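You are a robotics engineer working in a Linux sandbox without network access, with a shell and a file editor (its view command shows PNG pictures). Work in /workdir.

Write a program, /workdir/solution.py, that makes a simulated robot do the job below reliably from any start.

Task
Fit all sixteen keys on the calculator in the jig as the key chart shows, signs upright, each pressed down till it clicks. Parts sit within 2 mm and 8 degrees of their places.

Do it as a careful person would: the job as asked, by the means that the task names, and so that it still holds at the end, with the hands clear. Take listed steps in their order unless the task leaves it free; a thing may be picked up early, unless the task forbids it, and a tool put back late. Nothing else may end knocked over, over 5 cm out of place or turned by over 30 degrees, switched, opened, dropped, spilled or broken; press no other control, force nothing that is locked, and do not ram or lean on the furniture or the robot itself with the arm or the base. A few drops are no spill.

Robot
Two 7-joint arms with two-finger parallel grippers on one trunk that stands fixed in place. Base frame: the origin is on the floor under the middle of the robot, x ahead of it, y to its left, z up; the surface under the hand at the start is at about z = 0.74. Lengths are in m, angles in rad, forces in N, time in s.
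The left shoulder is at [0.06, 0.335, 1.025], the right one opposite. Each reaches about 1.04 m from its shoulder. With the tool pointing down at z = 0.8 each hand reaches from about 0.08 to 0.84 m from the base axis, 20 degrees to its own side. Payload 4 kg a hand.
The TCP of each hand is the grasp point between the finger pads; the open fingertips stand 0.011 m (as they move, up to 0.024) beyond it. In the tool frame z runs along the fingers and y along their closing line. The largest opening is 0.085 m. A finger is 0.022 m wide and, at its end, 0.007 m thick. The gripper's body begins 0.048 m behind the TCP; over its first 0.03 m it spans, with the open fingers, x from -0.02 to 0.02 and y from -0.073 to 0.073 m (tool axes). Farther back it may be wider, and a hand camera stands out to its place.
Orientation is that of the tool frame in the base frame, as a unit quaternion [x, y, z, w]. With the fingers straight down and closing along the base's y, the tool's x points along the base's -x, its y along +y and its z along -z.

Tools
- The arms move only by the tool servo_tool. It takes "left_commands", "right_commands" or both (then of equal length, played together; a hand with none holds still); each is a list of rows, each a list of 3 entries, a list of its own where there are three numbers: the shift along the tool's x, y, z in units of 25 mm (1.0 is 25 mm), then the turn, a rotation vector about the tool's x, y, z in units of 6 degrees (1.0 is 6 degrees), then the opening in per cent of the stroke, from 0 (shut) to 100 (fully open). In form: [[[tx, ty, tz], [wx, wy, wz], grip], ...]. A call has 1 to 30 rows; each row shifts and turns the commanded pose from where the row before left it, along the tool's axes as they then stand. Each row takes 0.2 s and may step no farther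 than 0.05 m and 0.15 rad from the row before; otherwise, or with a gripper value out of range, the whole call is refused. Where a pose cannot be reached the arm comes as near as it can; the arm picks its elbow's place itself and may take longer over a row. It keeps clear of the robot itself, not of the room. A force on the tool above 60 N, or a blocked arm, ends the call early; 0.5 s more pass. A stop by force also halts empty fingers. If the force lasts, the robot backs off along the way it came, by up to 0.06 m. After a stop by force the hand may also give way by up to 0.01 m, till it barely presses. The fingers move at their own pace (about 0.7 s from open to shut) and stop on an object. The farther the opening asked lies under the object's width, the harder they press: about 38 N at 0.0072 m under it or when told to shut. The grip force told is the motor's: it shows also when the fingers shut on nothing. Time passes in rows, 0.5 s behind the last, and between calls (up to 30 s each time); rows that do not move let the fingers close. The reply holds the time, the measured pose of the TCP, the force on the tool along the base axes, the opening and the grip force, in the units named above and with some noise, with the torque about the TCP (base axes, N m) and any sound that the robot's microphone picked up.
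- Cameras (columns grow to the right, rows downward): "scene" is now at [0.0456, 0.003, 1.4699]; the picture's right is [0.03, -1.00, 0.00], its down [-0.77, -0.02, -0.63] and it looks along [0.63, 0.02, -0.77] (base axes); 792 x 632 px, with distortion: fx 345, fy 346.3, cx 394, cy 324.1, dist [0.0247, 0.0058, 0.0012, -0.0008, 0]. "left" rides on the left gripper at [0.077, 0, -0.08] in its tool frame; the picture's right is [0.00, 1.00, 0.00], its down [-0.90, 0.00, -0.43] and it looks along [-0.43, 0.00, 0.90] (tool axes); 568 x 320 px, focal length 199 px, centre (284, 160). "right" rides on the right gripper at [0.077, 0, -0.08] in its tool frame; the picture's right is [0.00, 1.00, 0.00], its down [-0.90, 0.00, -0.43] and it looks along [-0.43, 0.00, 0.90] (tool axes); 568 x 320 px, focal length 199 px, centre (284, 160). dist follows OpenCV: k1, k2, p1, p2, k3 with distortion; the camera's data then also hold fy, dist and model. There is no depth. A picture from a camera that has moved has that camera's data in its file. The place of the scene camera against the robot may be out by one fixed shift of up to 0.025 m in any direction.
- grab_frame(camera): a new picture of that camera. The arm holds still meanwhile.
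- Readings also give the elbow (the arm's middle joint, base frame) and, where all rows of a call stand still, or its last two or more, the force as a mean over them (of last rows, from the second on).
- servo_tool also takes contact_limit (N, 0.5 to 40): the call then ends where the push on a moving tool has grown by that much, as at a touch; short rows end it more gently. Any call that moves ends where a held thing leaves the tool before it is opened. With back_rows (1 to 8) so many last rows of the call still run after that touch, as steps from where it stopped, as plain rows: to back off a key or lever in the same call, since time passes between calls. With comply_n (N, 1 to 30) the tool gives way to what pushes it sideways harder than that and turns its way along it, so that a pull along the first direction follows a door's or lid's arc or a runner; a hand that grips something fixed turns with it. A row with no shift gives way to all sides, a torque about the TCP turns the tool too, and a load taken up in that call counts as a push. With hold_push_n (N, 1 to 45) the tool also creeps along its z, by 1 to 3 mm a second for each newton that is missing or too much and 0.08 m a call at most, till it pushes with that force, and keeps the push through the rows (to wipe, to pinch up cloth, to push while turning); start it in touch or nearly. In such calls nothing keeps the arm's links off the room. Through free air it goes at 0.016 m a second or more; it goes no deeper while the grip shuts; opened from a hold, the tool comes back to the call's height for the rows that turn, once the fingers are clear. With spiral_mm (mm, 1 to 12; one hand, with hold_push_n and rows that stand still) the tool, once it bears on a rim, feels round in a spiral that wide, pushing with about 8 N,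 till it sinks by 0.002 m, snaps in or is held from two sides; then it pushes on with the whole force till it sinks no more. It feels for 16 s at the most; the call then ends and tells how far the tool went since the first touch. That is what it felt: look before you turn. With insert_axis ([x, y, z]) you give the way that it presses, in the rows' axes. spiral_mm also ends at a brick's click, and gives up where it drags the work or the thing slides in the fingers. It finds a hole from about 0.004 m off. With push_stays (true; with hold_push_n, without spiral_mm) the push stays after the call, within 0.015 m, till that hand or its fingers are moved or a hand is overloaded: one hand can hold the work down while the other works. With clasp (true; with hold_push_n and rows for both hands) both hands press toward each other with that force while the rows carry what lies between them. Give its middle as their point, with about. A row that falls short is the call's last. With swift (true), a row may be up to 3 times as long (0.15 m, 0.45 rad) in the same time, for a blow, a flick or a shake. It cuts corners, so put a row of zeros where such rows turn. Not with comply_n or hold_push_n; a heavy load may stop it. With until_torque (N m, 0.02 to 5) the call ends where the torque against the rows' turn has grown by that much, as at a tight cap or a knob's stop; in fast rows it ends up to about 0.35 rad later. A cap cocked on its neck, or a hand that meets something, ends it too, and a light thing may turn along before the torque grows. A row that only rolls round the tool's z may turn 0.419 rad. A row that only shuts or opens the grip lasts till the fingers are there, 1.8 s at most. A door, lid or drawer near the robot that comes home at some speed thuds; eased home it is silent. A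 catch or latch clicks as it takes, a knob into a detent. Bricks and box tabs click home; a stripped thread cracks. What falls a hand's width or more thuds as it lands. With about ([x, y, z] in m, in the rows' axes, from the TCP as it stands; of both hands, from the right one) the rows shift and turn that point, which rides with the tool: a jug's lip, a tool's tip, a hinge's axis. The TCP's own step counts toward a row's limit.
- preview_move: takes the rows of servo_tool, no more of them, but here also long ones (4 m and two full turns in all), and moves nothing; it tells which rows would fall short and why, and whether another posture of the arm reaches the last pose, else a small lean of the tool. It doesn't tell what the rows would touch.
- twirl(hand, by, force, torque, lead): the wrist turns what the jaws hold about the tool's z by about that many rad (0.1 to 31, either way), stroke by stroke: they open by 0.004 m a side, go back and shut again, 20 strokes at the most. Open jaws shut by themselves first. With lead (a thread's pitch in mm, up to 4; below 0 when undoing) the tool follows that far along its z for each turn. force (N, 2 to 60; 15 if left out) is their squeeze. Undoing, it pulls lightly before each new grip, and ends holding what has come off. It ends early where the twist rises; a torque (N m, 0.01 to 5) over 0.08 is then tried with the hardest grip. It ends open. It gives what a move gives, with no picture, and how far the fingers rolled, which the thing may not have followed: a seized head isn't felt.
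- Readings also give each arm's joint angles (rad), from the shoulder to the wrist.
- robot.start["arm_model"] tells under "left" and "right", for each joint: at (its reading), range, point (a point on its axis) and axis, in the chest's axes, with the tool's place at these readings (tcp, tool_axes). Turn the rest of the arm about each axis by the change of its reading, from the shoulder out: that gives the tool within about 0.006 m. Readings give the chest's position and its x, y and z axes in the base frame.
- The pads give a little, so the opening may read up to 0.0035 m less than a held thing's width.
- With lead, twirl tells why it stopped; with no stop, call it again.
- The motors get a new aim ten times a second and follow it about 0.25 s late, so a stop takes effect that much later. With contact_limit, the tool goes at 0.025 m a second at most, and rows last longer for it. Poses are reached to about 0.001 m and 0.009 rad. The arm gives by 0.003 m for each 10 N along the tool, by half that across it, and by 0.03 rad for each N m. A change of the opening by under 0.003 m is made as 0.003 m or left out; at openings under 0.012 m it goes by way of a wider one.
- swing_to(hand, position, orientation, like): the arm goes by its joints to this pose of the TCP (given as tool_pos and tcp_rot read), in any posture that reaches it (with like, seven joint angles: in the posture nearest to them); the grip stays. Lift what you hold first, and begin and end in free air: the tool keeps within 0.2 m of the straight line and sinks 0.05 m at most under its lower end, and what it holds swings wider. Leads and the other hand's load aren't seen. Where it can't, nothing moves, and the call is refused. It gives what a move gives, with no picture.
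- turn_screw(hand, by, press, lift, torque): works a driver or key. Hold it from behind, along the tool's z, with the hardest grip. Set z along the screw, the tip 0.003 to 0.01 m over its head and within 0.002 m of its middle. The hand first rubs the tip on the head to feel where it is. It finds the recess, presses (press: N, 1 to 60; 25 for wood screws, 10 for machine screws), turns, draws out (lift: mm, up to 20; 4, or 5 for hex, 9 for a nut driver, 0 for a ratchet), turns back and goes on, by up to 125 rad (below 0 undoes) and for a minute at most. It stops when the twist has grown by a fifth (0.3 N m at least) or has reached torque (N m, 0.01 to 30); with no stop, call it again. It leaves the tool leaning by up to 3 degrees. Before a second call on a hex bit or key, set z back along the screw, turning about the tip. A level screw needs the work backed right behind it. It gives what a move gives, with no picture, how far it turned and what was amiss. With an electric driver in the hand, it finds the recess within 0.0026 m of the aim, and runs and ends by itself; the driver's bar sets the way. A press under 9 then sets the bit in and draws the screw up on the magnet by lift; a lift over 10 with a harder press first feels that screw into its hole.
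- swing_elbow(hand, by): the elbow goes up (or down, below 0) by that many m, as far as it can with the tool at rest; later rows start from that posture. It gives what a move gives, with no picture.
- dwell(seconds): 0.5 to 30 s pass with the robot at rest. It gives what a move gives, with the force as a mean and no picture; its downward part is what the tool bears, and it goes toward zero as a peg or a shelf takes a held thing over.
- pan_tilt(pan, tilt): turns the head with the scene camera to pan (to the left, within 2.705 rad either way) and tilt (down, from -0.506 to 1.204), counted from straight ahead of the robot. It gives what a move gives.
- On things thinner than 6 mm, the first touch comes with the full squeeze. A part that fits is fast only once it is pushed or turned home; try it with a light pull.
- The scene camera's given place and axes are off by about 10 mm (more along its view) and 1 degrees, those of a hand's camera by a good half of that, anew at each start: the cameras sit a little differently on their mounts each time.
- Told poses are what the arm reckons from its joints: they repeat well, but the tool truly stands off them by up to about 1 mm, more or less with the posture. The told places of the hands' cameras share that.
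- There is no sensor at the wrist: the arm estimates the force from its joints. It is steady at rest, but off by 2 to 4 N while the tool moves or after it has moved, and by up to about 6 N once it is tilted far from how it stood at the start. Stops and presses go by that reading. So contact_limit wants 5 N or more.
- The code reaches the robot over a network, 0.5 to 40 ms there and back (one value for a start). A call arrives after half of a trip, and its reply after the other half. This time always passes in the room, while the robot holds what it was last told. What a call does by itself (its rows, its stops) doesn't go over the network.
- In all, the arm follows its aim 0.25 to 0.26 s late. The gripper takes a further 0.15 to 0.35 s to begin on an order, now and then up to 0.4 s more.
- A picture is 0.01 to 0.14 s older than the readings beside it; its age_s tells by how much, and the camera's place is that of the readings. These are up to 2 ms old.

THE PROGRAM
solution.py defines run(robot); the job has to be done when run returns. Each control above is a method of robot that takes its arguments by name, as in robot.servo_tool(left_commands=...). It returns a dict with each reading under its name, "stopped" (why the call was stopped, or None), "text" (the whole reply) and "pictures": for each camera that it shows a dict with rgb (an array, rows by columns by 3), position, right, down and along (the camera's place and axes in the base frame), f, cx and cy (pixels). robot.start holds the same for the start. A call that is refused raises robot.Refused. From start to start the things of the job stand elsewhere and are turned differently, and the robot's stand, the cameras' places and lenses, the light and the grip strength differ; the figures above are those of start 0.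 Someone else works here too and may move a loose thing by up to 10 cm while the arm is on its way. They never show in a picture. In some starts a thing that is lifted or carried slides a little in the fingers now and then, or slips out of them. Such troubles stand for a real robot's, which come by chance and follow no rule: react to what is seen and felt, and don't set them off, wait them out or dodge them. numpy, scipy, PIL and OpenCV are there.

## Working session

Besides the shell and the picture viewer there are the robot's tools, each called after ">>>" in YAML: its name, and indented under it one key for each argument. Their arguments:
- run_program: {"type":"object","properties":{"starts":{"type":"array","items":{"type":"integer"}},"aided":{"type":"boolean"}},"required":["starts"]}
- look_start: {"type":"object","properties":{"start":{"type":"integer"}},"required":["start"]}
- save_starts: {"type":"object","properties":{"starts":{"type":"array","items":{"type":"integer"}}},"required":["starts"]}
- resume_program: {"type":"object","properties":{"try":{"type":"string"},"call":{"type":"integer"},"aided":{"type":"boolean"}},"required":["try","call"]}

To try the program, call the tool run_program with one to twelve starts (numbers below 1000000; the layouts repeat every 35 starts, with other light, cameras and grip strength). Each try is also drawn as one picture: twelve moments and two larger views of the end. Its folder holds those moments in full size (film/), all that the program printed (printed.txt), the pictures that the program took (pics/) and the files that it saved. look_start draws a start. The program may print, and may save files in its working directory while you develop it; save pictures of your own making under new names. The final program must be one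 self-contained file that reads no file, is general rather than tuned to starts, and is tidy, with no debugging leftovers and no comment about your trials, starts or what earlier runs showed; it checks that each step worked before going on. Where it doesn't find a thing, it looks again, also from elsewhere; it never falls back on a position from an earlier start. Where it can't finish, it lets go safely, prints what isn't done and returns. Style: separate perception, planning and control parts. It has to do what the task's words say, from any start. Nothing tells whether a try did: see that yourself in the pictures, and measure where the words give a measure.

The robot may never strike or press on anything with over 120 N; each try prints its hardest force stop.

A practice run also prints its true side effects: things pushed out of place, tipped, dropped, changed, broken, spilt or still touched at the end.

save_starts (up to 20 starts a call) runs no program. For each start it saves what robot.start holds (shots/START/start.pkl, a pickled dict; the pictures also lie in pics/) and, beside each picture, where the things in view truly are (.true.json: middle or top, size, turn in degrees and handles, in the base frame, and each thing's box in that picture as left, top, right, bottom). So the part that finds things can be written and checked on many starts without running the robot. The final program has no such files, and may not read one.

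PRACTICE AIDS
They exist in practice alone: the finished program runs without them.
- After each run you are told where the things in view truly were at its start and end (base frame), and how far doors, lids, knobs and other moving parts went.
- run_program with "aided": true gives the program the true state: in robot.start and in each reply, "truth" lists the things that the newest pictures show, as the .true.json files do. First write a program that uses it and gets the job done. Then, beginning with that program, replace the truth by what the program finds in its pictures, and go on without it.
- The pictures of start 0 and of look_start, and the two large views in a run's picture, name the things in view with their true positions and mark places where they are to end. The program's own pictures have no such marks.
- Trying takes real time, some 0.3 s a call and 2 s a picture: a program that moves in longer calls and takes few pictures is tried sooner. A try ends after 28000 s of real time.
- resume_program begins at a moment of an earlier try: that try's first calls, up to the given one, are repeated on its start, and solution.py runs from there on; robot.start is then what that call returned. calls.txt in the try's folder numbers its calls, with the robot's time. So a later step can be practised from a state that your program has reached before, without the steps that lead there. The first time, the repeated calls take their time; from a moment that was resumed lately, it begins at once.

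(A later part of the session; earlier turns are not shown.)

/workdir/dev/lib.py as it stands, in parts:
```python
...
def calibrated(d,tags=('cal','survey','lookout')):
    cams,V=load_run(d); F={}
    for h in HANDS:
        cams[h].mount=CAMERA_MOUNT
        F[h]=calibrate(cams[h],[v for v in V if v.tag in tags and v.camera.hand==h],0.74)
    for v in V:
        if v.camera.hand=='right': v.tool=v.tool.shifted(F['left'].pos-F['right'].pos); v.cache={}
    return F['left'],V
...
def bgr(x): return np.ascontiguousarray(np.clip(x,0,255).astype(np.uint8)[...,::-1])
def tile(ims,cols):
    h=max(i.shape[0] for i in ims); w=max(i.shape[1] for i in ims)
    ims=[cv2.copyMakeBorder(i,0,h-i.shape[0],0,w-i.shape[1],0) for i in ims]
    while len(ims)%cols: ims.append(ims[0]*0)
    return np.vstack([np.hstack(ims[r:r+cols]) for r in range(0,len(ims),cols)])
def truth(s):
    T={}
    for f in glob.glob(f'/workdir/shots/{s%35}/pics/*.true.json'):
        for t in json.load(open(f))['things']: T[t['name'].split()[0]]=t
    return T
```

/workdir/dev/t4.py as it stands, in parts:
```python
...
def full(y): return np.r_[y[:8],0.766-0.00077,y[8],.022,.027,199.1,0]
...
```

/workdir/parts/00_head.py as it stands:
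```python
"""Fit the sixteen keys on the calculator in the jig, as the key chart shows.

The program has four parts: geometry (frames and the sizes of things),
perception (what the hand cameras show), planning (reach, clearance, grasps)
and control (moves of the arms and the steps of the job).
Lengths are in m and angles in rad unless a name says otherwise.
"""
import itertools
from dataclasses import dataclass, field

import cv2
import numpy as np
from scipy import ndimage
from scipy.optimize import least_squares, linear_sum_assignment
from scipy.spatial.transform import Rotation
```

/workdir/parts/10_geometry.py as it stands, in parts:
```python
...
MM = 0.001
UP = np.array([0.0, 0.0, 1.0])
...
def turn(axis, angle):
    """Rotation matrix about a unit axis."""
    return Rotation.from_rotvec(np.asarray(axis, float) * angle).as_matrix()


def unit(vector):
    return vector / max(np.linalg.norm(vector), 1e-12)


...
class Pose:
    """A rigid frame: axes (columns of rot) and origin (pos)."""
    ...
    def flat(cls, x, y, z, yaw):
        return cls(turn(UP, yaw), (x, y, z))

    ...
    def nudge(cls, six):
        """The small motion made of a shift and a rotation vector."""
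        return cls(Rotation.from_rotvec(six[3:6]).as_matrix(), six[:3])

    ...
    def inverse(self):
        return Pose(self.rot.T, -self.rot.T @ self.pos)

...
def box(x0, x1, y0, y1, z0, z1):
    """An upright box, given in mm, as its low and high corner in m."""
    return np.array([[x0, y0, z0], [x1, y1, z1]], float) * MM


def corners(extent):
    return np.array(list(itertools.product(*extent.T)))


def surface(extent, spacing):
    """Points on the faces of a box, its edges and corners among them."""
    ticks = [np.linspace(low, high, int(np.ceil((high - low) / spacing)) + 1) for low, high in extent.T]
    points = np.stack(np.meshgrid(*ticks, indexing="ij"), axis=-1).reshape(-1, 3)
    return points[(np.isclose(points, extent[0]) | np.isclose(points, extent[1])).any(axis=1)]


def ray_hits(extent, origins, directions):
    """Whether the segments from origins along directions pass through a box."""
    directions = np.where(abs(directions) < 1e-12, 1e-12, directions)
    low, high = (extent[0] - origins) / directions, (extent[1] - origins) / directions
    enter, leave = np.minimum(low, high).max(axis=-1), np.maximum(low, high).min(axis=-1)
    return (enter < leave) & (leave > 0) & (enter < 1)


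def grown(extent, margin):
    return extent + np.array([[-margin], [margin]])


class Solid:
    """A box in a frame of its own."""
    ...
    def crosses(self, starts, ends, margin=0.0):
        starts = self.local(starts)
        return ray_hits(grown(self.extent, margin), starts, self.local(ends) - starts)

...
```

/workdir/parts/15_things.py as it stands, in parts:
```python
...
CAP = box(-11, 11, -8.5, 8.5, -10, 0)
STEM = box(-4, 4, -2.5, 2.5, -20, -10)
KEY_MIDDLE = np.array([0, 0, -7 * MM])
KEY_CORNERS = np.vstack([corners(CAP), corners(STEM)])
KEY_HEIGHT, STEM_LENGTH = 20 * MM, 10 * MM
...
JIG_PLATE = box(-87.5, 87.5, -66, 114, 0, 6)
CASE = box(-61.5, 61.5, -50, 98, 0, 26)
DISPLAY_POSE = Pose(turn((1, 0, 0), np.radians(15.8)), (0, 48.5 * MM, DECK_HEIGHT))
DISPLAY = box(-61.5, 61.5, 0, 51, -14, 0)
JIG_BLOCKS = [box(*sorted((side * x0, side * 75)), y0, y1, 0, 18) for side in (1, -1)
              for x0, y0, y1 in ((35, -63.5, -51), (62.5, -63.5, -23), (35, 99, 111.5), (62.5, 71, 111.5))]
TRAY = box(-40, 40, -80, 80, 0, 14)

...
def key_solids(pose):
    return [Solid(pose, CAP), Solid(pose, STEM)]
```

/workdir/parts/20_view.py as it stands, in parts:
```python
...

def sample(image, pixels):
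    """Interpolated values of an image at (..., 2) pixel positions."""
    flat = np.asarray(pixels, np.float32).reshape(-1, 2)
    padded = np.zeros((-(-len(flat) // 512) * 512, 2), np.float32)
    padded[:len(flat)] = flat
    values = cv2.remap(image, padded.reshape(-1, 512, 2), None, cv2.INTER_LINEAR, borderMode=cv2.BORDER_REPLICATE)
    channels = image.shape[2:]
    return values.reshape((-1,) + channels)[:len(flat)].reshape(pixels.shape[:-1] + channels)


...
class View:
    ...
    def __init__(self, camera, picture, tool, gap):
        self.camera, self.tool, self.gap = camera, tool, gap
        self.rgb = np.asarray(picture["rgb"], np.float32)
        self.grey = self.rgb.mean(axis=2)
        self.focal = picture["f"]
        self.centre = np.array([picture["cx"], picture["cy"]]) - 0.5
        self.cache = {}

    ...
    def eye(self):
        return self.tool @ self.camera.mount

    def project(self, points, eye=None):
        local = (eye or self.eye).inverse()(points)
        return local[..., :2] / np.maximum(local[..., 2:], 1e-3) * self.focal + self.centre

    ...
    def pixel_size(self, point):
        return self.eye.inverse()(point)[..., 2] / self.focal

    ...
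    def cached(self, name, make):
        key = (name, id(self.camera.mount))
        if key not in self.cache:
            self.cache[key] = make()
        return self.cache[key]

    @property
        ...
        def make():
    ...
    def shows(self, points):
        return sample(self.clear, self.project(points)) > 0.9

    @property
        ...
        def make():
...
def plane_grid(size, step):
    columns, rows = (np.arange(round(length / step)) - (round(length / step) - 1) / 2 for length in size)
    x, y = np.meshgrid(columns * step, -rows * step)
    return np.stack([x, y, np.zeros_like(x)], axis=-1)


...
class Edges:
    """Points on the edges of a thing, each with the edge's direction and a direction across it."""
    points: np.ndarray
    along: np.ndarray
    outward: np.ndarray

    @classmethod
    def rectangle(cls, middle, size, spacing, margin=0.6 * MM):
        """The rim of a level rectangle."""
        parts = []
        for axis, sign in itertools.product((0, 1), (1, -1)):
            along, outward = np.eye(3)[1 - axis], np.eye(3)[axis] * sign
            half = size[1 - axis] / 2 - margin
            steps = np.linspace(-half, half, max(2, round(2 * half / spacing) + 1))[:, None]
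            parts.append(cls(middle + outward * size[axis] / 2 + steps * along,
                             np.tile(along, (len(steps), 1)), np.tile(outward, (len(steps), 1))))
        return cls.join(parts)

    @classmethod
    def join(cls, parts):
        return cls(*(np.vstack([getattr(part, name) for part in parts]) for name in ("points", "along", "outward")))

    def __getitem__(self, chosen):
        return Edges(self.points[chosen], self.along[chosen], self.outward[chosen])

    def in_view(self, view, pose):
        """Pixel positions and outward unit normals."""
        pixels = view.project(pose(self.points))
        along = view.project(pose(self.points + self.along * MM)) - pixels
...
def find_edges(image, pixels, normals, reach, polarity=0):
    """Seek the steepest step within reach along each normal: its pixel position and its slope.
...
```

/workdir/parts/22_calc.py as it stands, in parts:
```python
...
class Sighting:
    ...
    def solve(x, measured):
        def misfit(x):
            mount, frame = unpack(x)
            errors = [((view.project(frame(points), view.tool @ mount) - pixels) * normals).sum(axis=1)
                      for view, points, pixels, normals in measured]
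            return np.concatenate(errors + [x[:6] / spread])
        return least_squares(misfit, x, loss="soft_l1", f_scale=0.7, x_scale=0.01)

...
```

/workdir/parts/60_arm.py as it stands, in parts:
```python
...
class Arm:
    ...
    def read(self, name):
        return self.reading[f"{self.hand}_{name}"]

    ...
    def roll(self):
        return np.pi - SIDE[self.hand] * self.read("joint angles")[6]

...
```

View /workdir/v/a.png

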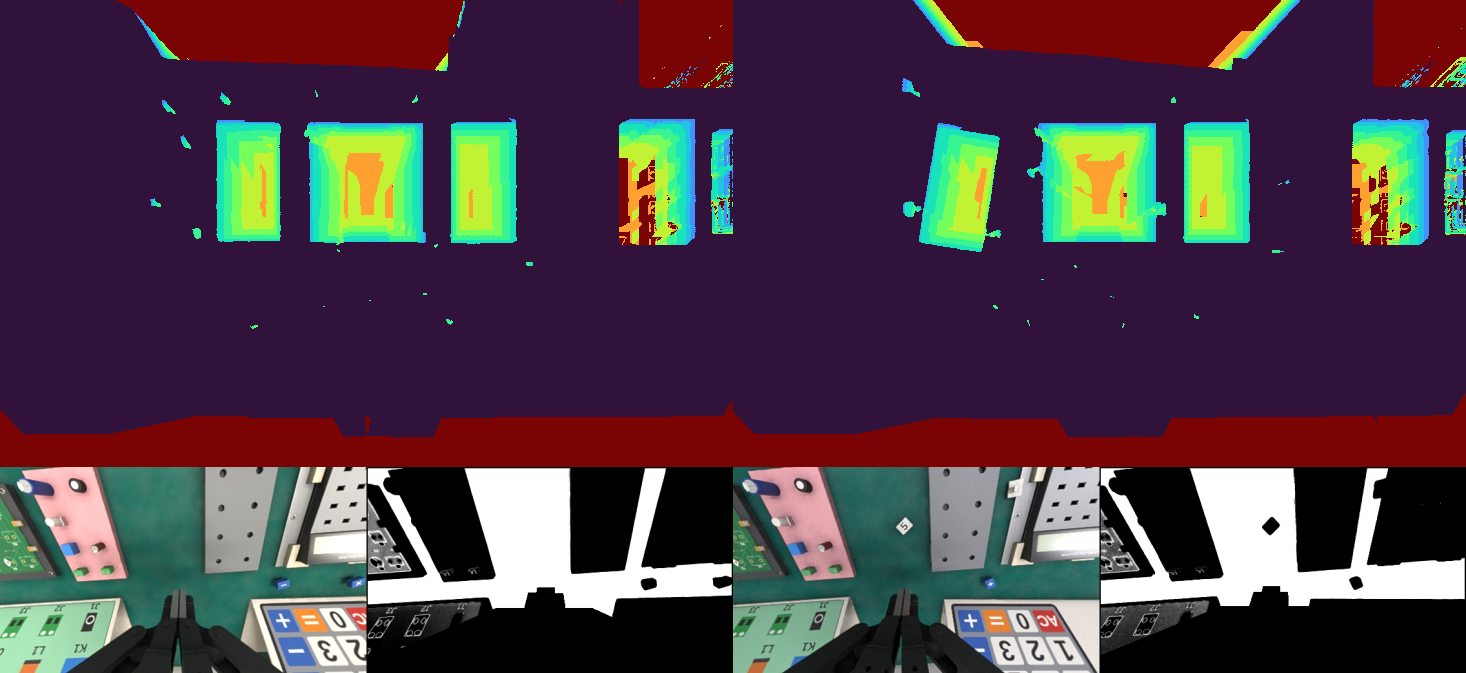

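```bash
cd /workdir && python3 - <<'EOF'
p='parts/20_view.py'; s=open(p).read()
s=s.replace('''    @classmethod
    def join(cls, parts):''','''    @classmethod
    def of_box(cls, extent, spacing):
        """The twelve edges of a box."""
        parts = []
        for axis, ends in itertools.product(range(3), itertools.product((0, 1), repeat=2)):
            others = [k for k in range(3) if k != axis]
            count = max(1, round((extent[1, axis] - extent[0, axis]) / spacing))
            points, along, outward = np.zeros((3, count, 3))
            points[:, axis] = np.interp((np.arange(count) + 0.5) / count, (0, 1), extent[:, axis])
            points[:, others], along[:, axis], outward[:, others] = extent[ends, others], 1, 2 * np.array(ends) - 1
            parts.append(cls(points, along, outward))
        return cls.join(parts)

    @classmethod
    def join(cls, parts):''')
s+='''

def align(pose, measure, spread, reaches, pivot=None):
    """Move a pose till its edges lie on those measured in pictures.

    measure(pose, reach) lists (view, points on the thing, pixels, normals).
    The motion is sought in the frame pivot, and spread says how far each of
    its three shifts and three turns is likely to go.
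    """
    pivot = pivot or Pose(pos=pose.pos)
    inside, spread, motion = pivot.inverse() @ pose, np.asarray(spread, float), np.zeros(6)

    def moved(motion):
        return pivot @ Pose.nudge(motion) @ inside
    for reach in reaches:
        measured = [entry for entry in measure(moved(motion), reach) if len(entry[1])]
        if not measured:
            break

        def misses(motion):
            place = moved(motion)
            return np.concatenate([((view.project(place(points)) - pixels) * normals).sum(axis=1)
                                   for view, points, pixels, normals in measured])
        errors = misses(motion)
        slopes = np.column_stack([(misses(motion + 1e-6 * axis) - errors) / 1e-6 for axis in np.eye(6)]) * spread
        step = np.zeros(6)
        for _ in range(4):
            weights = 1 / (1 + ((errors + slopes @ step) / (0.3 * reach)) ** 2)
            weighted = slopes.T * weights
            step = -np.linalg.solve(weighted @ slopes + np.eye(6), weighted @ errors + motion / spread)
        motion = motion + step * spread
    return moved(motion)


def colour_edges(view, edges, pose, reach):
    """An entry for align: those of these edges at which the picture shows a step in colour."""
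    if len(edges.points) == 0:
        return view, edges.points, None, None
    pixels, normals = edges.in_view(view, pose)
    found, slope = find_edges(view.tone, pixels, normals, reach)
    sharp = slope > 0.25 * EDGE_STEP
    return view, edges.points[sharp], found[sharp], normals[sharp]

'''
s=s.replace('''def sample(image, pixels):''','''EDGE_STEP = 1.6  # the change of tone across a plain edge


def sample(image, pixels):''')
s=s.replace('''        self.grey = self.rgb.mean(axis=2)
''','''        self.grey = self.rgb.mean(axis=2)
        self.tone = np.sqrt(self.rgb + 10)
''')
s=s.replace('''        return self.tool @ self.camera.mount
''','''        return self.cached("eye", lambda: self.tool @ self.camera.mount)
''')
s=s.replace('''        key = (name, id(self.camera.mount))
        if key not in self.cache:
            self.cache[key] = make()
        return self.cache[key]
''','''        mount, value = self.cache.get(name, (None, None))
        if mount is not self.camera.mount:
            value = make()
            self.cache[name] = (self.camera.mount, value)
        return value
''')
s=s.replace('''        return sample(self.clear, self.project(points)) > 0.9
''','''        return (sample(self.clear, self.project(points)) > 0.9) & (self.pixel_size(points) > 0)
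''')
open(p,'w').write(s)
EOF
cat > parts/24_scene.py <<'EOF'

# =============================================================================
# Perception: what stands on the bench
# =============================================================================

MAP_STEP = 0.0025
MAP_CORNER, MAP_SHAPE = np.array([0.15, -0.65]), (360, 520)
KEY_LEVELS = np.array([5, 10, 15, 20]) * MM
HIGH_LEVELS = np.array([26, 33, 42, 54, 70, 90, 120, 160, 220, 300]) * MM


def disc(diameter):
    cells = int(diameter / MAP_STEP) // 2 * 2 + 1
    return cv2.getStructuringElement(cv2.MORPH_ELLIPSE, (cells, cells))


@dataclass(eq=False)
class Key:
    """A loose key. Once its sign is read, cell is its place and the pose's y points to the sign's top."""
    pose: Pose
    cell: tuple = None
    views: list = field(default_factory=list)
    failures: int = 0

    @property
    def middle(self):
        return self.pose(KEY_MIDDLE)

    @property
    def upright(self):
        return self.pose.tilt < np.radians(7)


class Scene:
    """The jig, the trays, the chart and the keys as boxes, and all else as a map of heights."""

    def __init__(self, frame):
        self.frame, self.bench = frame, frame.pos[2]
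        self.trays, self.charts, self.loose, self.fitted = [], [], [], {}
        cells = np.stack(np.indices(MAP_SHAPE), axis=-1) * MAP_STEP + MAP_CORNER
        self.floor = np.concatenate([cells, np.full(MAP_SHAPE + (1,), self.bench)], axis=-1)
        self.clutter = np.zeros(MAP_SHAPE)

    @property
    def fixtures(self):
        jig = [Solid(self.frame, extent) for extent in (JIG_PLATE, CASE, *JIG_BLOCKS)]
        fitted = [Solid(pose, CAP) for pose in self.fitted.values()]
        return jig + [Solid(self.frame @ DISPLAY_POSE, DISPLAY)] + self.trays + self.charts + fitted

    def solids(self, near, reach, without=None):
        """The boxes within reach of a point, leaving out one key."""
        keys = [solid for key in self.loose if key is not without for solid in key_solids(key.pose)]
        return [solid for solid in self.fixtures + keys if solid.distance(near) < reach]

    def support(self, points):
        """The height of the bench or the fixture under each point."""
        middle = points.reshape(-1, 3).mean(axis=0)
        reach = np.linalg.norm(points - middle, axis=-1).max() + 0.06
        tops = [solid.top(points) for solid in self.fixtures if solid.distance(middle) < reach]
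        return np.max([np.full(points.shape[:-1], self.bench)] + tops, axis=0)

    def clutter_top(self, points):
        cells = np.clip(np.round((points[..., :2] - MAP_CORNER) / MAP_STEP).astype(int), 0, np.array(MAP_SHAPE) - 1)
        return self.bench + self.clutter[cells[..., 0], cells[..., 1]]

    def footprint(self, solids, margin):
        mask = np.zeros(MAP_SHAPE, np.uint8)
        for solid in solids:
            cells = (solid.corners[:, :2] - MAP_CORNER) / MAP_STEP
            cv2.fillConvexPoly(mask, cv2.convexHull(np.round(cells[:, ::-1] * 8).astype(np.int32)), 1, shift=3)
        return cv2.dilate(mask, disc(2 * margin)) > 0

    def carve(self, views, level, where):
        """Those cells of a level of the map through which no picture shows the bench."""
        filled = where.copy()
        for view in views:
            points = self.floor[filled] + UP * level
            if len(points):
                bench = view.cached("sure bench", lambda: cv2.erode(view.bench, np.ones((2, 2), np.uint8)))
                depth = view.pixel_size(points) * view.focal
                filled[filled] = (sample(bench, view.project(points) + 0.5) < 0.6) | (depth < 0.03) | (depth > 0.45)
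        return filled

    def survey(self, views):
        """Map the bench from these pictures; the middles of the small things that no box accounts for."""
        slices = [self.carve(views, level, np.ones(MAP_SHAPE, bool)) for level in KEY_LEVELS]
        self.trays = []
        self.trays = find_trays(slices[2] & ~self.footprint(self.fixtures, 5 * MM), views, self)
        unknown = np.any(slices, axis=0) & ~self.footprint(self.fixtures, 3 * MM)
        bulky = cv2.morphologyEx(unknown.astype(np.uint8), cv2.MORPH_OPEN, disc(0.04))
        small = unknown & ~(cv2.dilate(bulky, disc(0.01)) > 0)
        self.clutter, filled = np.zeros(MAP_SHAPE), unknown & (cv2.dilate(bulky, disc(0.015)) > 0)
        for level in HIGH_LEVELS:
            self.clutter[filled] = level
            filled = self.carve(views, level, filled)
        return self.spots(small)

    def spots(self, mask):
        """The middles of a mask's blobs, the thickest first; a long blob gives several."""
        thickness = cv2.GaussianBlur(mask.astype(np.float32), (0, 0), 5 * MM / MAP_STEP) * mask
        found = []
        while thickness.max() > 0.2 and len(found) < 40:
            cell = np.unravel_index(thickness.argmax(), MAP_SHAPE)
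            found.append(self.floor[cell] + UP * 0.012)
            cv2.circle(thickness, (int(cell[1]), int(cell[0])), round(0.021 / MAP_STEP), 0, -1)
        return found


def find_trays(filled, views, scene):
    """The grey and black key trays among the filled cells at the height of their tops."""
    size, rim = np.ptp(TRAY, axis=0), Edges.rectangle(TRAY[1] * UP, np.ptp(TRAY, axis=0), 8 * MM, 4 * MM)
    bulky = cv2.morphologyEx(filled.astype(np.uint8), cv2.MORPH_OPEN, disc(0.045))
    trays = []
    for contour in cv2.findContours(bulky, cv2.RETR_LIST, cv2.CHAIN_APPROX_SIMPLE)[0]:
        outline = cv2.boxPoints(cv2.minAreaRect(contour))[:, ::-1] * MAP_STEP + MAP_CORNER
        short, long = sorted((outline[1] - outline[0], outline[2] - outline[1]), key=np.linalg.norm)
        if abs(np.linalg.norm([short, long], axis=1) - size[:2]).max() > 0.025:
            continue
        pose = Pose.flat(*outline.mean(axis=0), scene.bench, np.arctan2(long[1], long[0]) - np.pi / 2)
        top = pose(plane_grid(size[:2] * 0.8, 0.01).reshape(-1, 3) + TRAY[1] * UP)
        near = [view for view in views if view.shows(top).mean() > 0.5 and view.pixel_size(pose.pos) < 2 * MM]
        colours = [np.median(sample(view.rgb, view.project(top[view.shows(top)])), axis=0) for view in near]
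        if not near or np.median(np.ptp(colours, axis=1) / np.max(colours, axis=1)) > 0.2:
            continue

        def measure(place, reach):
            return [colour_edges(view, rim[view.shows(place(rim.points))], place, reach) for view in near]
        trays.append(Solid(align(pose, measure, [0.01, 0.01, 1e-5, 1e-5, 1e-5, 0.1], (5, 3, 2)), TRAY))
    return trays

EOF
cat > parts/28_keys.py <<'EOF'

# =============================================================================
# Perception: where a key lies
# =============================================================================

KEY_EDGES = Edges.join([Edges.of_box(CAP, 2 * MM), Edges.of_box(STEM, 2 * MM)])
UPRIGHT_TURNS = np.array([turn(UP, yaw) for yaw in np.radians(np.arange(0, 180, 10))])
ALL_TURNS = np.array([upright @ turn(axis, tilt) for upright in UPRIGHT_TURNS for axis in np.eye(3)[:2]
                      for tilt in np.radians(np.arange(-170, 181, 10))])
PATCH_STEP, KEY_SPAN, PATCH_SPAN, EDGE_BINS = 1.5 * MM, 12, 17, 8
FAINT_EDGE = 0.35
STANDING = [6 * MM, 6 * MM, 1e-5, 1e-5, 1e-5, 0.2]
LYING = [6 * MM, 6 * MM, 4 * MM, 0.2, 0.2, 0.2]


def through_key(origins, directions, margin=0.0):
    """Whether segments, given in a key's frame, pass through it."""
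    return ray_hits(grown(CAP, margin), origins, directions) | ray_hits(grown(STEM, margin), origins, directions)


def in_sight(view, points, solids):
    seen = view.shows(points)
    for solid in solids:
        seen &= ~solid.crosses(points, view.eye.pos, -1.0 * MM)
    return seen


def visible_edges(view, pose, solids):
    eye = pose.inverse()(view.eye.pos)
    edges = KEY_EDGES[~through_key(KEY_EDGES.points, eye - KEY_EDGES.points, -0.25 * MM)]
    return edges[in_sight(view, pose(edges.points), solids)]


def strangeness(view, points, solids):
    """1 where the picture shows a thing that is not known, below 0 on the bench, else 0."""
    beyond = points + unit(points.reshape(-1, 3).mean(axis=0) - view.eye.pos) * 0.15
    known = np.zeros(points.shape[:-1], bool)
    for solid in solids:
        known |= solid.crosses(beyond + (points - view.eye.pos) * 0.5, view.eye.pos, 1.0 * MM)
    bench = sample(view.bench, view.project(points))
    return (1 - bench) * ~known - 1.5 * bench


def facing(view, point):
    """A frame at a point whose z looks at the camera."""
    toward = unit(view.eye.pos - point)
    right = unit(np.cross(view.eye.rot[:, 1], -toward))
    return Pose(np.column_stack([right, np.cross(toward, right), toward]), point)


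def patch_features(view, frame, solids):
    """Maps on a plane that faces the camera: edges by their direction, and strangeness."""
    count = 2 * (KEY_SPAN + PATCH_SPAN) + 1
    fine = frame(plane_grid((count * PATCH_STEP,) * 2, PATCH_STEP / 2))
    tone = cv2.GaussianBlur(sample(view.tone, view.project(fine)), (0, 0), 0.6)
    blur = max(1.0, view.pixel_size(frame.pos) / (PATCH_STEP / 2))
    down, right = (2 * blur * slope for slope in np.gradient(tone, axis=(0, 1)))
    angles = np.arange(EDGE_BINS) * np.pi / EDGE_BINS
    across = np.array([np.linalg.norm(right * np.sin(a) + down * np.cos(a), axis=2) for a in angles])
    edges = np.tanh(np.maximum(across - 1.5 * np.roll(across, EDGE_BINS // 2, axis=0), 0) / EDGE_STEP)
    edges = edges.reshape(EDGE_BINS, count, 2, count, 2).max(axis=(2, 4)) - FAINT_EDGE
    points = frame(plane_grid((count * PATCH_STEP,) * 2, PATCH_STEP))
    seen = in_sight(view, points + (view.eye.pos - points) * 0.08, solids)
    return (np.concatenate([edges, strangeness(view, points, solids)[None]]) * seen).astype(np.float32)


def key_templates(frame, turns):
    """For each turn of a key, how much each feature around its middle speaks for it."""
    width = 2 * KEY_SPAN + 1
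    seen_as = frame.rot.T @ turns
    to_key = seen_as.transpose(0, 2, 1)
    toward = seen_as[:, None, 2]
    visible = ~through_key(KEY_EDGES.points, toward, -0.25 * MM)
    places = np.round((KEY_EDGES.points - KEY_MIDDLE) @ to_key / PATCH_STEP).astype(int)
    along = KEY_EDGES.along @ to_key
    bins = np.round(np.arctan2(along[..., 1], along[..., 0]) / np.pi * EDGE_BINS).astype(int) % EDGE_BINS
    templates = np.zeros((len(turns), EDGE_BINS + 1, width, width), np.float32)
    np.add.at(templates, (np.arange(len(turns))[:, None], bins, KEY_SPAN - places[..., 1], KEY_SPAN + places[..., 0]),
              visible * np.linalg.norm(along[..., :2], axis=-1))
    behind = (plane_grid((width * PATCH_STEP,) * 2, PATCH_STEP).reshape(-1, 3) - UP * 0.05) @ seen_as + KEY_MIDDLE
    templates[:, -1] = 0.12 * through_key(behind, toward).reshape(-1, width, width)
    return templates.reshape(len(turns), -1)


def resting_heights(scene, places, turns):
    """The height of the middle of a key that is lowered at each place in each turn."""
    size = 2 * (np.ptp(places[:, 0]) / 2 + 0.02)
    middle = places.mean(axis=0)
    ground = scene.support(plane_grid((size, size), MM) + middle).astype(np.float32)
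    ground = cv2.erode(ground, np.ones((4, 4), np.uint8))
    offsets = (np.vstack([KEY_CORNERS, KEY_EDGES.points[::4]]) - KEY_MIDDLE) @ turns.transpose(0, 2, 1)
    if np.ptp(ground) == 0:
        return np.repeat(ground[0, 0] - offsets[..., 2].min(axis=1)[:, None], len(places), axis=1)
    heights = np.zeros((len(turns), len(places)))
    for offset in offsets.transpose(1, 0, 2):
        cells = ((places - middle + offset[:, None]) / MM * (1, -1, 0) + len(ground) / 2).astype(int)
        heights = np.maximum(heights, ground[cells[..., 1], cells[..., 0]] - offset[:, 2:])
    return heights


def search_key(scene, views, spot, solids, turns, count):
    """The likeliest poses of a key that rests within 15 mm of a spot."""
    places = plane_grid((0.0315, 0.0315), PATCH_STEP).reshape(-1, 3) + spot
    middles = np.repeat(places[None], len(turns), axis=0)
    middles[..., 2] = resting_heights(scene, places, turns)
    spot = np.append(spot[:2], np.median(middles[..., 2]))
    scores = np.zeros(middles.shape[:2])
    for view in views:
        frame = facing(view, spot)
        patches = sliding_window_view(patch_features(view, frame, solids), (2 * KEY_SPAN + 1,) * 2, axis=(1, 2))
        maps = key_templates(frame, turns) @ patches.transpose(0, 3, 4, 1, 2).reshape(-1, (2 * PATCH_SPAN + 1) ** 2)
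        local, distance = frame.inverse()(middles), np.linalg.norm(view.eye.pos - spot)
        cells = np.round(local[..., :2] / (1 - local[..., 2:] / distance) / PATCH_STEP).astype(int)
        inside = abs(cells).max(axis=-1) <= PATCH_SPAN
        index = inside * ((PATCH_SPAN - cells[..., 1]) * (2 * PATCH_SPAN + 1) + PATCH_SPAN + cells[..., 0])
        scores += inside * np.take_along_axis(maps, index, axis=1)
    best_places = scores.argmax(axis=1)
    poses = []
    for k in np.argsort(-scores.max(axis=1))[:20 * count]:
        pose = Pose(turns[k], middles[k, best_places[k]] - turns[k] @ KEY_MIDDLE)
        if len(poses) < count and all(key_distance(pose, other) > 3.5 * MM for other in poses):
            poses.append(pose)
    return poses


HALF_TURN = Pose(turn(UP, np.pi))


def key_distance(pose, other):
    """How far the corners of a key are from those of the other pose, whichever way the sign points."""
    return min(np.linalg.norm(pose(KEY_CORNERS) - twin(KEY_CORNERS), axis=1).max()
               for twin in (other, other @ HALF_TURN))


def align_key(views, pose, solids, spread, reaches=(3, 2, 1.5, 1.5), pivot=None):
    def measure(place, reach):
        return [colour_edges(view, visible_edges(view, place, solids), place, reach) for view in views]
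    return align(pose, measure, spread, reaches, pivot or Pose(pos=pose(KEY_MIDDLE)))


def key_evidence(view, pose, solids):
    """How well a picture bears out a key: the sum of evidence, and the most that it could have been."""
    edges = visible_edges(view, pose, solids)
    if len(edges.points) < 5:
        return 0.0, 0.0
    pixels, normals = edges.in_view(view, pose)
    across, along = (np.linalg.norm(sample(view.tone, pixels + 0.8 * way) - sample(view.tone, pixels - 0.8 * way), axis=1)
                     for way in (normals, normals[:, ::-1] * (1, -1)))
    frame = facing(view, pose(KEY_MIDDLE))
    lengths = np.linalg.norm(np.cross(edges.along @ pose.rot.T, frame.rot[:, 2]), axis=1)
    sharp = np.tanh(np.maximum(across - 1.5 * along, 0) / EDGE_STEP) - FAINT_EDGE
    points = frame(plane_grid((0.036, 0.036), PATCH_STEP)).reshape(-1, 3)
    eye = pose.inverse()(view.eye.pos)
    points = points[through_key(eye, 2 * (pose.inverse()(points) - eye))]
    points = points[in_sight(view, points + (view.eye.pos - points) * 0.08, solids)]
    filled = strangeness(view, points, solids).sum() if len(points) else 0.0
    return (lengths * sharp).sum() + 0.12 * filled, lengths.sum() * (1 - FAINT_EDGE) + 0.12 * len(points)


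def stood_upright(scene, pose):
    """The pose set upright on what is under its stem, if it is nearly so."""
    heights = scene.support(pose(surface(STEM, 2 * MM))).ravel() + KEY_HEIGHT
    height = heights[np.argmin(abs(heights - pose.pos[2]))]
    if pose.tilt > np.radians(9) or abs(height - pose.pos[2]) > 3 * MM:
        return None
    return Pose.flat(*pose.pos[:2], height, pose.yaw)


@dataclass
class Fit:
    pose: Pose
    evidence: float
    share: float


def rate_key(views, pose, solids):
    evidence, most = np.sum([key_evidence(view, pose, solids) for view in views], axis=0)
    return Fit(pose, evidence, evidence / max(most, 40.0))


def fit_key(scene, views, spot, turns, without=None):
    """The key that best explains these pictures of a spot."""
    solids = scene.solids(spot, 0.08, without)
    fits = []
    for pose in search_key(scene, views, spot, solids, turns, 2 if turns is UPRIGHT_TURNS else 8):
        if turns is not UPRIGHT_TURNS:
            pose = align_key(views, pose, solids, LYING, (3, 2.5, 2, 1.5, 1.5))
        upright = stood_upright(scene, pose)
        fits.append(rate_key(views, align_key(views, upright, solids, STANDING) if upright else pose, solids))
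    return max(fits, key=lambda fit: fit.evidence)


def best_views(views, spot, count):
    """The nearest of the pictures that show a spot."""
    ring = spot + plane_grid((0.03, 0.03), 0.01).reshape(-1, 3)
    showing = [view for view in views if view.shows(ring).mean() > 0.7]
    return sorted(showing, key=lambda view: np.linalg.norm(view.eye.pos - spot))[:count]

EOF
sed -i 's/^from scipy import ndimage/from numpy.lib.stride_tricks import sliding_window_view/' parts/00_head.py
sed -i 's/TRAY = box(-40, 40, -80, 80, 0, 14)/TRAY = box(-48, 48, -88, 88, 0, 14)/' parts/15_things.py
cat > /tmp/a.py <<'EOF'
exec(open('/workdir/dev/lib.py').read())
ims=[]
for r in (4,12):
    F,V=calibrated(f'runs/009_start{r}'); W=[v for v in V if v.tag in('survey','lookout','cal')]; T=truth(r)
    S=Scene(F); t=time.time(); spots=S.survey(W); print(time.time()-t,len(spots),[(x.pose.pos,np.degrees(x.pose.yaw)) for x in S.trays])
    for sp in spots:
        n=min(T,key=lambda n:np.linalg.norm(T[n]['centre'][:2]-sp[:2])); tr=T[n]
        vs=best_views(W,sp,5)
        if not vs: print('no views',sp); continue
        t=time.time(); f=fit_key(S,vs,sp,UPRIGHT_TURNS); t1=time.time()-t
        def desc(f): return 'ev %5.0f sh %.2f d %s tilt %3.0f dyaw %4.0f'%(f.evidence,f.share,((f.pose((0,0,-0.01))-tr['centre'])*1000).round(1),np.degrees(f.pose.tilt),(np.degrees(f.pose.yaw)-tr['yaw']+90)%180-90)
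        line='%-7s %3d %3.0f %s %.1fs'%(n,tr['tilt'],np.linalg.norm(tr['centre'][:2]-sp[:2])*1000,desc(f),t1)
        if f.share<0.55 or tr['tilt']>0:
            t=time.time(); f=fit_key(S,vs,sp,ALL_TURNS); line+=' || '+desc(f)+' %.1fs'%(time.time()-t)
            for v in vs:
                c=np.round(v.project(sp)).astype(int); l=np.clip(c[0]-30,0,508); tp=np.clip(c[1]-30,0,260)
                im=cv2.resize(bgr(v.rgb[tp:tp+60,l:l+60]),None,fx=3,fy=3,interpolation=cv2.INTER_CUBIC)
                for p in v.project(f.pose(visible_edges(v,f.pose,[]).points)): cv2.circle(im,tuple(np.round(((p+0.5-(l,tp))*3-0.5)).astype(int)),1,(0,0,255),-1)
                ims.append(im)
            ims+=[ims[0]*0]*(5-len(vs))
        print(line)
cv2.imwrite('v/a.png',tile(ims[:70],10))
EOF
python3 /tmp/a.py
```

```text
2.2460014820098877 40 [(array([0.6204, 0.2234, 0.74  ]), np.float64(-89.91622795928991)), (array([ 0.62  , -0.1226,  0.74  ]), np.float64(-89.95207291794134))]
plus      0 476 ev    -4 sh -0.06 d [ 128.7 -469.4   -0. ] tilt   0 dyaw   36 0.0s || ev    13 sh 0.18 d [ 132.1 -478.    -0.2] tilt  26 dyaw   89 0.4s
equals    0   4 ev   203 sh 0.66 d [-0.1  0.9 -0. ] tilt   0 dyaw    1 0.1s
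four      0   1 ev   217 sh 0.70 d [-0.6  0.5 -0. ] tilt   0 dyaw    1 0.1s
two       0   2 ev   255 sh 0.77 d [-0.7  0.6 -0. ] tilt   0 dyaw   -0 0.1s
two       0 291 ev    -4 sh -0.06 d [-11.4 306.8   0. ] tilt   0 dyaw   27 0.0s || ev    24 sh 0.37 d [ -1.7 309.1   1.7] tilt  34 dyaw  -10 0.4s
minus     0   2 ev   175 sh 0.53 d [-0.1  0.3 -0. ] tilt   0 dyaw    1 0.1s || ev   175 sh 0.53 d [-0.1  0.3 -0. ] tilt   0 dyaw    1 1.9s
times     0   1 ev   171 sh 0.49 d [-0.8 -0.5  0. ] tilt   0 dyaw    1 0.1s || ev   171 sh 0.49 d [-0.8 -0.5  0. ] tilt   0 dyaw    1 1.8s
zero      0   4 ev   247 sh 0.75 d [-0.3  0.2 -0. ] tilt   0 dyaw    0 0.1s
plus      0   1 ev   192 sh 0.61 d [-0.1  0.2 -0. ] tilt   0 dyaw    1 0.1s
eight     0   2 ev   165 sh 0.84 d [-0.1 -0.1 -0. ] tilt   0 dyaw    0 0.1s
two       0 291 ev    -4 sh -0.05 d [  1.7 307.    0. ] tilt   0 dyaw  -60 0.0s || ev    24 sh 0.37 d [ -1.4 309.1   1.6] tilt  34 dyaw   -9 0.4s
clear     0   1 ev   228 sh 0.71 d [ 0.1 -0.  -0. ] tilt   0 dyaw    0 0.1s
four      0 316 ev    -6 sh -0.09 d [ 72.2 326.7   0. ] tilt   0 dyaw    2 0.0s || ev    23 sh 0.36 d [ 59.3 330.    1.7] tilt  34 dyaw  -41 0.4s
two       0 292 ev    -4 sh -0.05 d [ 23.1 306.    0. ] tilt   0 dyaw  -53 0.0s || ev    23 sh 0.36 d [ 17.3 309.3   1.7] tilt  37 dyaw  -19 0.4s
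six       0   1 ev   285 sh 0.89 d [ 0.5 -0.2 -0. ] tilt   0 dyaw   -0 0.1s
seven     0   1 ev   256 sh 0.76 d [-0.3 -0.3 -0. ] tilt   0 dyaw   -1 0.1s
two       0 325 ev    -5 sh -0.07 d [-131.4  307.     0. ] tilt   0 dyaw   29 0.0s || ev    24 sh 0.37 d [-134.9  309.7    2. ] tilt  34 dyaw   -7 0.4s
two       0 293 ev    -8 sh -0.06 d [-37.3 307.4   0. ] tilt   0 dyaw   29 0.0s || ev    45 sh 0.42 d [-32.4 306.8   3.2] tilt  40 dyaw  -36 0.7s
two       0 307 ev    -5 sh -0.08 d [-84.  307.3   0. ] tilt   0 dyaw   28 0.0s || ev    23 sh 0.35 d [-90.4 309.2   2.2] tilt  36 dyaw  -24 0.4s
one       0   1 ev   269 sh 0.84 d [-0.2  0.3 -0. ] tilt   0 dyaw   -1 0.1s
five      0   3 ev   256 sh 0.82 d [-0.2  0.1  0. ] tilt   0 dyaw    1 0.1s
two       0 316 ev    -4 sh -0.06 d [-131.1  306.2    0. ] tilt   0 dyaw   28 0.0s || ev    24 sh 0.37 d [-140.9  309.6    1.9] tilt  34 dyaw   -6 0.4s
two       0 336 ev    -3 sh -0.05 d [-181.7  307.7    0. ] tilt   0 dyaw   32 0.0s || ev    23 sh 0.36 d [-154.7  310.1    1.8] tilt  35 dyaw  -13 0.4s
two       0 300 ev     7 sh 0.05 d [-63.5 306.   -0. ] tilt   0 dyaw   -3 0.0s || ev    46 sh 0.41 d [-66.6 308.6   2.1] tilt  34 dyaw  -11 0.7s
two       0 295 ev     7 sh 0.05 d [ 63.5 306.2   0. ] tilt   0 dyaw   -3 0.0s || ev    46 sh 0.41 d [ 64.  310.6   0.8] tilt  32 dyaw   -8 0.7s
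four      0 312 ev     3 sh 0.04 d [ 26.9 326.7   0. ] tilt   0 dyaw  -35 0.0s || ev    23 sh 0.35 d [ 23.5 329.5   2.1] tilt  34 dyaw  -40 0.4s
two       0 355 ev     5 sh 0.09 d [-197.9  306.7    0. ] tilt   0 dyaw   -5 0.0s || ev    25 sh 0.46 d [-194.3  309.2    2.2] tilt  33 dyaw  -11 0.4s
two       0 300 ev     8 sh 0.06 d [ 64.6 306.3   0. ] tilt   0 dyaw   -6 0.0s || ev    47 sh 0.39 d [ 68.8 308.3   2.6] tilt  34 dyaw   -9 0.7s
two       0 306 ev    -5 sh -0.04 d [ 94.  307.3   0. ] tilt   0 dyaw  -53 0.0s || ev    49 sh 0.44 d [104.  308.8   2.1] tilt  40 dyaw  -39 0.7s
four      0 311 ev     7 sh 0.07 d [ -5.4 326.5  -0. ] tilt   0 dyaw  -34 0.0s || ev    36 sh 0.36 d [ -7.5 327.9   3.5] tilt  37 dyaw  -47 0.8s
four      0 311 ev    -4 sh -0.06 d [ 12.3 326.8   0. ] tilt   0 dyaw  -85 0.0s || ev    23 sh 0.35 d [ -7.4 330.3   1.8] tilt  35 dyaw  -42 0.4s
no views [ 0.875  -0.3025  0.752 ]
plus      0 456 ev   -11 sh -0.16 d [ 121.8 -459.     0. ] tilt   0 dyaw   77 0.0s || ev    -6 sh -0.09 d [ 129.3 -459.4    1.1] tilt  30 dyaw   45 0.4s
divide    0   1 ev   198 sh 0.66 d [ 0.3  0.5 -0. ] tilt   0 dyaw   -3 0.1s
three    90   3 ev    41 sh 0.13 d [-2.9  1.  -1. ] tilt   0 dyaw  -15 0.1s || ev   190 sh 0.54 d [-0.7  0.4 -0.2] tilt  87 dyaw  -21 2.4s
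four      0 317 ev     2 sh 0.03 d [ 60.4 326.6   0. ] tilt   0 dyaw  -38 0.0s || ev    22 sh 0.35 d [ 62.  327.8   2.9] tilt  33 dyaw  -39 0.4s
two       0 365 ev    -7 sh -0.14 d [-211.9  302.6   -0. ] tilt   0 dyaw   45 0.0s || ev    18 sh 0.45 d [-216.2  308.2    2.8] tilt  34 dyaw   -1 0.4s
no views [ 0.86   -0.2875  0.752 ]
four      0  22 ev   210 sh 0.66 d [-0.7  0.5  0. ] tilt   0 dyaw    1 0.1s
minus     0 146 ev  -129 sh -0.49 d [ -28.6 -126.8   -0. ] tilt   0 dyaw  -18 0.1s || ev    -3 sh -0.01 d [ -31.  -139.9   -1.3] tilt 119 dyaw  -14 2.3s
1.780315637588501 40 [(array([ 0.6695, -0.1229,  0.74  ]), np.float64(-90.17109645549006)), (array([0.6602, 0.2557, 0.74  ]), np.float64(80.75981954307962))]
three     0   6 ev   197 sh 0.59 d [-0.1  0.2  0. ] tilt   0 dyaw    0 0.1s
equals   90 378 ev     2 sh 0.03 d [-195.6  333.8    2. ] tilt   0 dyaw   48 0.0s || ev    25 sh 0.42 d [-190.2  336.     3.3] tilt  33 dyaw    5 0.3s
equals   90 367 ev     2 sh 0.03 d [-195.6  333.8    2. ] tilt   0 dyaw   48 0.0s || ev    25 sh 0.42 d [-190.2  336.     3.3] tilt  33 dyaw    5 0.3s
equals   90 356 ev    -1 sh -0.02 d [-154.3  334.5    2. ] tilt   0 dyaw   38 0.0s || ev    23 sh 0.36 d [-148.7  336.8    2.9] tilt  33 dyaw    8 0.3s
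equals   90 347 ev    -2 sh -0.03 d [-141.   334.3    2. ] tilt   0 dyaw  -45 0.0s || ev    24 sh 0.37 d [-135.6  336.5    3.1] tilt  33 dyaw   -1 0.3s
equals   90 338 ev    -0 sh -0.00 d [-120.1  335.     2. ] tilt   0 dyaw  -35 0.0s || ev    23 sh 0.36 d [-124.4  336.3    3.4] tilt  39 dyaw  -19 0.3s
equals   90 331 ev     8 sh 0.07 d [-77.6 332.7   2. ] tilt   0 dyaw    6 0.0s || ev    46 sh 0.45 d [-77.1 339.5   1.4] tilt  33 dyaw    5 0.7s
equals   90 326 ev     7 sh 0.05 d [-62.6 332.7   2. ] tilt   0 dyaw    4 0.0s || ev    47 sh 0.41 d [-66.8 334.5   4.6] tilt  33 dyaw    3 0.6s
equals   90 322 ev     8 sh 0.06 d [-31.1 332.9   2. ] tilt   0 dyaw    6 0.0s || ev    48 sh 0.38 d [-31.8 333.7   5.3] tilt  36 dyaw  -11 0.7s
equals   90 319 ev    -2 sh -0.04 d [-14.9 334.9   2. ] tilt   0 dyaw   41 0.0s || ev    24 sh 0.37 d [-11.7 337.1   3. ] tilt  33 dyaw    7 0.3s
three     0 332 ev     7 sh 0.05 d [-23.9 344.3   0. ] tilt   0 dyaw    6 0.0s || ev    42 sh 0.38 d [-28.  345.9   3.7] tilt  60 dyaw   -9 0.7s
equals   90 319 ev    -1 sh -0.02 d [-11.3 335.    2. ] tilt   0 dyaw  -44 0.0s || ev    25 sh 0.38 d [  3.4 336.4   3.6] tilt  33 dyaw    1 0.3s
three     0 330 ev     9 sh 0.07 d [-16.8 344.2   0. ] tilt   0 dyaw    2 0.0s || ev    41 sh 0.36 d [-22.7 343.7   4.5] tilt  39 dyaw  -20 0.7s
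equals   90 321 ev    -2 sh -0.02 d [ 56.6 334.5   2. ] tilt   0 dyaw  -35 0.0s || ev    46 sh 0.43 d [ 55.3 337.5   2.8] tilt  33 dyaw    5 0.6s
three     0 331 ev    -2 sh -0.03 d [ 24.8 346.3   0. ] tilt   0 dyaw  -44 0.0s || ev    22 sh 0.35 d [ 34.4 348.2   1.1] tilt  33 dyaw   -4 0.3s
equals   90 329 ev     5 sh 0.04 d [ 69. 333.   2.] tilt   0 dyaw    5 0.0s || ev    46 sh 0.36 d [ 74.1 338.    2.7] tilt  36 dyaw  -10 0.6s
equals   90   4 ev    91 sh 0.27 d [-0.  -0.9  2. ] tilt   0 dyaw   -1 0.1s || ev   236 sh 0.62 d [0.2 0.1 1. ] tilt  88 dyaw    1 2.4s
plus      0   2 ev   174 sh 0.51 d [-0.2  0.6 -0. ] tilt   0 dyaw    1 0.1s || ev   174 sh 0.51 d [-0.2  0.6 -0. ] tilt   0 dyaw    1 2.4s
two       0   1 ev   246 sh 0.74 d [-0.3  0.7  0. ] tilt   0 dyaw   -0 0.1s
clear     0   1 ev   183 sh 0.60 d [-0.1  0.6 -0. ] tilt   0 dyaw    2 0.1s
five      0   1 ev   232 sh 0.72 d [-1.2  1.2  0. ] tilt   0 dyaw   -1 0.1s
four      0   1 ev   261 sh 0.80 d [-0.3 -0.2 -0. ] tilt   0 dyaw   -0 0.1s
no views [1.0225 0.56   0.752 ]
three     0 330 ev    -3 sh -0.04 d [ -3.  346.1   0. ] tilt   0 dyaw   39 0.0s || ev    23 sh 0.35 d [  5.9 348.4   1.2] tilt  35 dyaw  -12 0.3s
three     0 335 ev     5 sh 0.04 d [-71.1 344.1  -0. ] tilt   0 dyaw    1 0.0s || ev    46 sh 0.38 d [-59.1 347.2   1.8] tilt  38 dyaw  -21 0.6s
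zero      0   3 ev   242 sh 0.75 d [-0.3  1.  -0. ] tilt   0 dyaw    0 0.1s
six       0   1 ev   270 sh 0.85 d [-0.2  0.8 -0. ] tilt   0 dyaw   -0 0.1s
nine     51   3 ev   126 sh 0.39 d [ 0.5 -5.   1. ] tilt   0 dyaw   -4 0.1s || ev   225 sh 0.71 d [ 0.8  0.5 -0.5] tilt  52 dyaw    2 2.3s
minus     0   1 ev   212 sh 0.68 d [ 0.1  0.8 -0. ] tilt   0 dyaw   -1 0.1s
divide    0   2 ev   187 sh 0.57 d [-0.2  1.2 -0. ] tilt   0 dyaw    0 0.1s
times     0   2 ev   151 sh 0.49 d [-1.1  0.6 -0. ] tilt   0 dyaw    0 0.1s || ev   150 sh 0.49 d [-1.1  0.5 -0. ] tilt   0 dyaw    1 1.7s
equals   90 317 ev    -5 sh -0.08 d [ 16.6 333.3   2. ] tilt   0 dyaw   42 0.0s || ev    25 sh 0.38 d [  4.2 335.2   4.3] tilt  33 dyaw    3 0.3s
seven    51   4 ev    43 sh 0.14 d [-3.  -1.9  1. ] tilt   0 dyaw   52 0.1s || ev   208 sh 0.69 d [ 0.1  0.2 -0.9] tilt  50 dyaw   -1 2.3s
equals   90 322 ev     7 sh 0.06 d [ 58.  332.8   2. ] tilt   0 dyaw    6 0.0s || ev    47 sh 0.39 d [ 64.4 336.1   3.7] tilt  34 dyaw    5 0.6s
three     0 334 ev    -4 sh -0.06 d [ 54.3 345.6   0. ] tilt   0 dyaw  -46 0.0s || ev    23 sh 0.35 d [ 41.4 348.5   1.1] tilt  34 dyaw   -9 0.3s
eight     0   5 ev   221 sh 0.70 d [-0.2  0.  -0. ] tilt   0 dyaw    0 0.1s
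one     150   1 ev   130 sh 0.41 d [ 0.3  4.1 -3. ] tilt   0 dyaw   -1 0.1s || ev   231 sh 0.59 d [ 0.1  0.8 -0.2] tilt 153 dyaw   -0 2.4s
no views [1.0075 0.545  0.752 ]
equals   90 387 ev    -2 sh -0.05 d [-210.4  332.9    2. ] tilt   0 dyaw  -34 0.0s || ev    23 sh 0.57 d [-209.5  334.7    4. ] tilt  33 dyaw    5 0.3s
no views [ 0.915 -0.31   0.752]
```

```bash
cd /workdir && python3 - <<'EOF'
p='parts/24_scene.py'; s=open(p).read()
s=s.replace('''        bulky = cv2.morphologyEx(unknown.astype(np.uint8), cv2.MORPH_OPEN, disc(0.04))
''','''        unknown[:20] = unknown[-20:] = unknown[:, :20] = unknown[:, -20:] = True
        bulky = cv2.morphologyEx(unknown.astype(np.uint8), cv2.MORPH_OPEN, disc(0.04))
''')
s=s.replace("MAP_CORNER, MAP_SHAPE = np.array([0.15, -0.65]), (360, 520)","MAP_CORNER, MAP_SHAPE = np.array([0.1, -0.7]), (380, 560)")
open(p,'w').write(s)
EOF
cat > /tmp/a.py <<'EOF'
exec(open('/workdir/dev/lib.py').read())
ims=[]
for r in (4,12):
    F,V=calibrated(f'runs/009_start{r}'); W=[v for v in V if v.tag in('survey','lookout','cal')]; T=truth(r)
    S=Scene(F); spots=S.survey(W); 
    d=np.array([[np.linalg.norm(t['centre'][:2]-sp[:2]) for sp in spots] for t in T.values()])
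    print(len(spots),'missed',[n for n,x in zip(T,d.min(1)) if x>0.012],'extra',[sp[:2].round(2) for sp,x in zip(spots,d.min(0)) if x>0.012])
    def line_score(V,F,a,b):
        s=np.linspace(0,1,25)[:,None]; P=F(np.array(a)*MM*(1-s)+np.array(b)*MM*s); tot=0
        for v in V:
            p=v.project(P); d=unit(p[-1]-p[0]); n=np.array([d[1],-d[0]])
            ok=v.shows(P)
            g=np.linalg.norm(sample(v.rgb,p+0.7*n)-sample(v.rgb,p-0.7*n),axis=1)
            tot+=np.sqrt(g[ok]).sum()
        return tot
    for tr in S.trays:
        def scan(name,f,us,zs):
            Q=np.array([[line_score(W,tr.pose,*f(u,z)) for z in zs] for u in us]); i,j=np.unravel_index(Q.argmax(),Q.shape); print(name,us[i].round(2),zs[j].round(2),end=' | ')
        A=np.arange
        scan('R',lambda u,z:((u,-80,z),(u,80,z)),A(43,53,.5),A(9,20,1.))
        scan('L',lambda u,z:((-u,-80,z),(-u,80,z)),A(43,53,.5),A(9,20,1.))
        scan('F',lambda u,z:((-40,-u,z),(40,-u,z)),A(82,94,.5),A(9,20,1.))
        scan('B',lambda u,z:((-40,u,z),(40,u,z)),A(82,94,.5),A(9,20,1.)); print()
    for n,tr in T.items():
        if tr['tilt']>0:
            sp=np.array(tr['centre']); vs=best_views(W,sp,5); f=fit_key(S,vs,sp,ALL_TURNS); print(n,tr['tilt'],np.degrees(f.pose.tilt).round(),f.share)
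            for v in vs[:4]:
                c=np.round(v.project(sp)).astype(int); l=np.clip(c[0]-25,0,518); tp=np.clip(c[1]-25,0,270)
                im=cv2.resize(bgr(v.rgb[tp:tp+50,l:l+50]),None,fx=5,fy=5,interpolation=cv2.INTER_CUBIC)
                for p in v.project(f.pose(visible_edges(v,f.pose,[]).points)): cv2.circle(im,tuple(np.round(((p+0.5-(l,tp))*5-0.5)).astype(int)),1,(0,0,255),-1)
                ims.append(im)
cv2.imwrite('v/a.png',tile(ims,8))
EOF
python3 /tmp/a.py
```

```text
28 missed [] extra [array([ 0.88, -0.3 ]), array([ 0.61, -0.63]), array([ 0.86, -0.29]), array([0.74, 0.35]), array([ 0.72, -0.16]), array([0.72, 0.25]), array([0.71, 0.23]), array([0.71, 0.27]), array([ 0.71, -0.14]), array([ 0.71, -0.12]), array([ 0.53, -0.54]), array([ 0.7 , -0.17])]
R 48.0 14.0 | L 51.5 15.0 | F 88.0 14.0 | B 91.0 15.0 | 
R 51.5 15.0 | L 48.0 14.0 | F 88.0 14.0 | B 91.5 15.0 | 
nine 24 23.0 0.5605436481005741
three 90 87.0 0.5361043714765319
27 missed [] extra [array([ 0.92, -0.31]), array([0.79, 0.31]), array([0.82, 0.34]), array([ 0.76, -0.17]), array([0.94, 0.6 ]), array([0.76, 0.28]), array([0.64, 0.31]), array([ 0.72, -0.17]), array([0.76, 0.26]), array([ 0.76, -0.15]), array([ 0.76, -0.43])]
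R 51.5 15.0 | L 48.0 14.0 | F 88.0 15.0 | B 91.0 16.0 | 
R 51.0 15.0 | L 48.0 14.0 | F 93.0 12.0 | B 88.5 14.0 | 
seven 51 50.0 0.6752420412780344
nine 51 53.0 0.7114025906975614
one 150 154.0 0.5924516820480301
equals 90 88.0 0.6282401447990235
```

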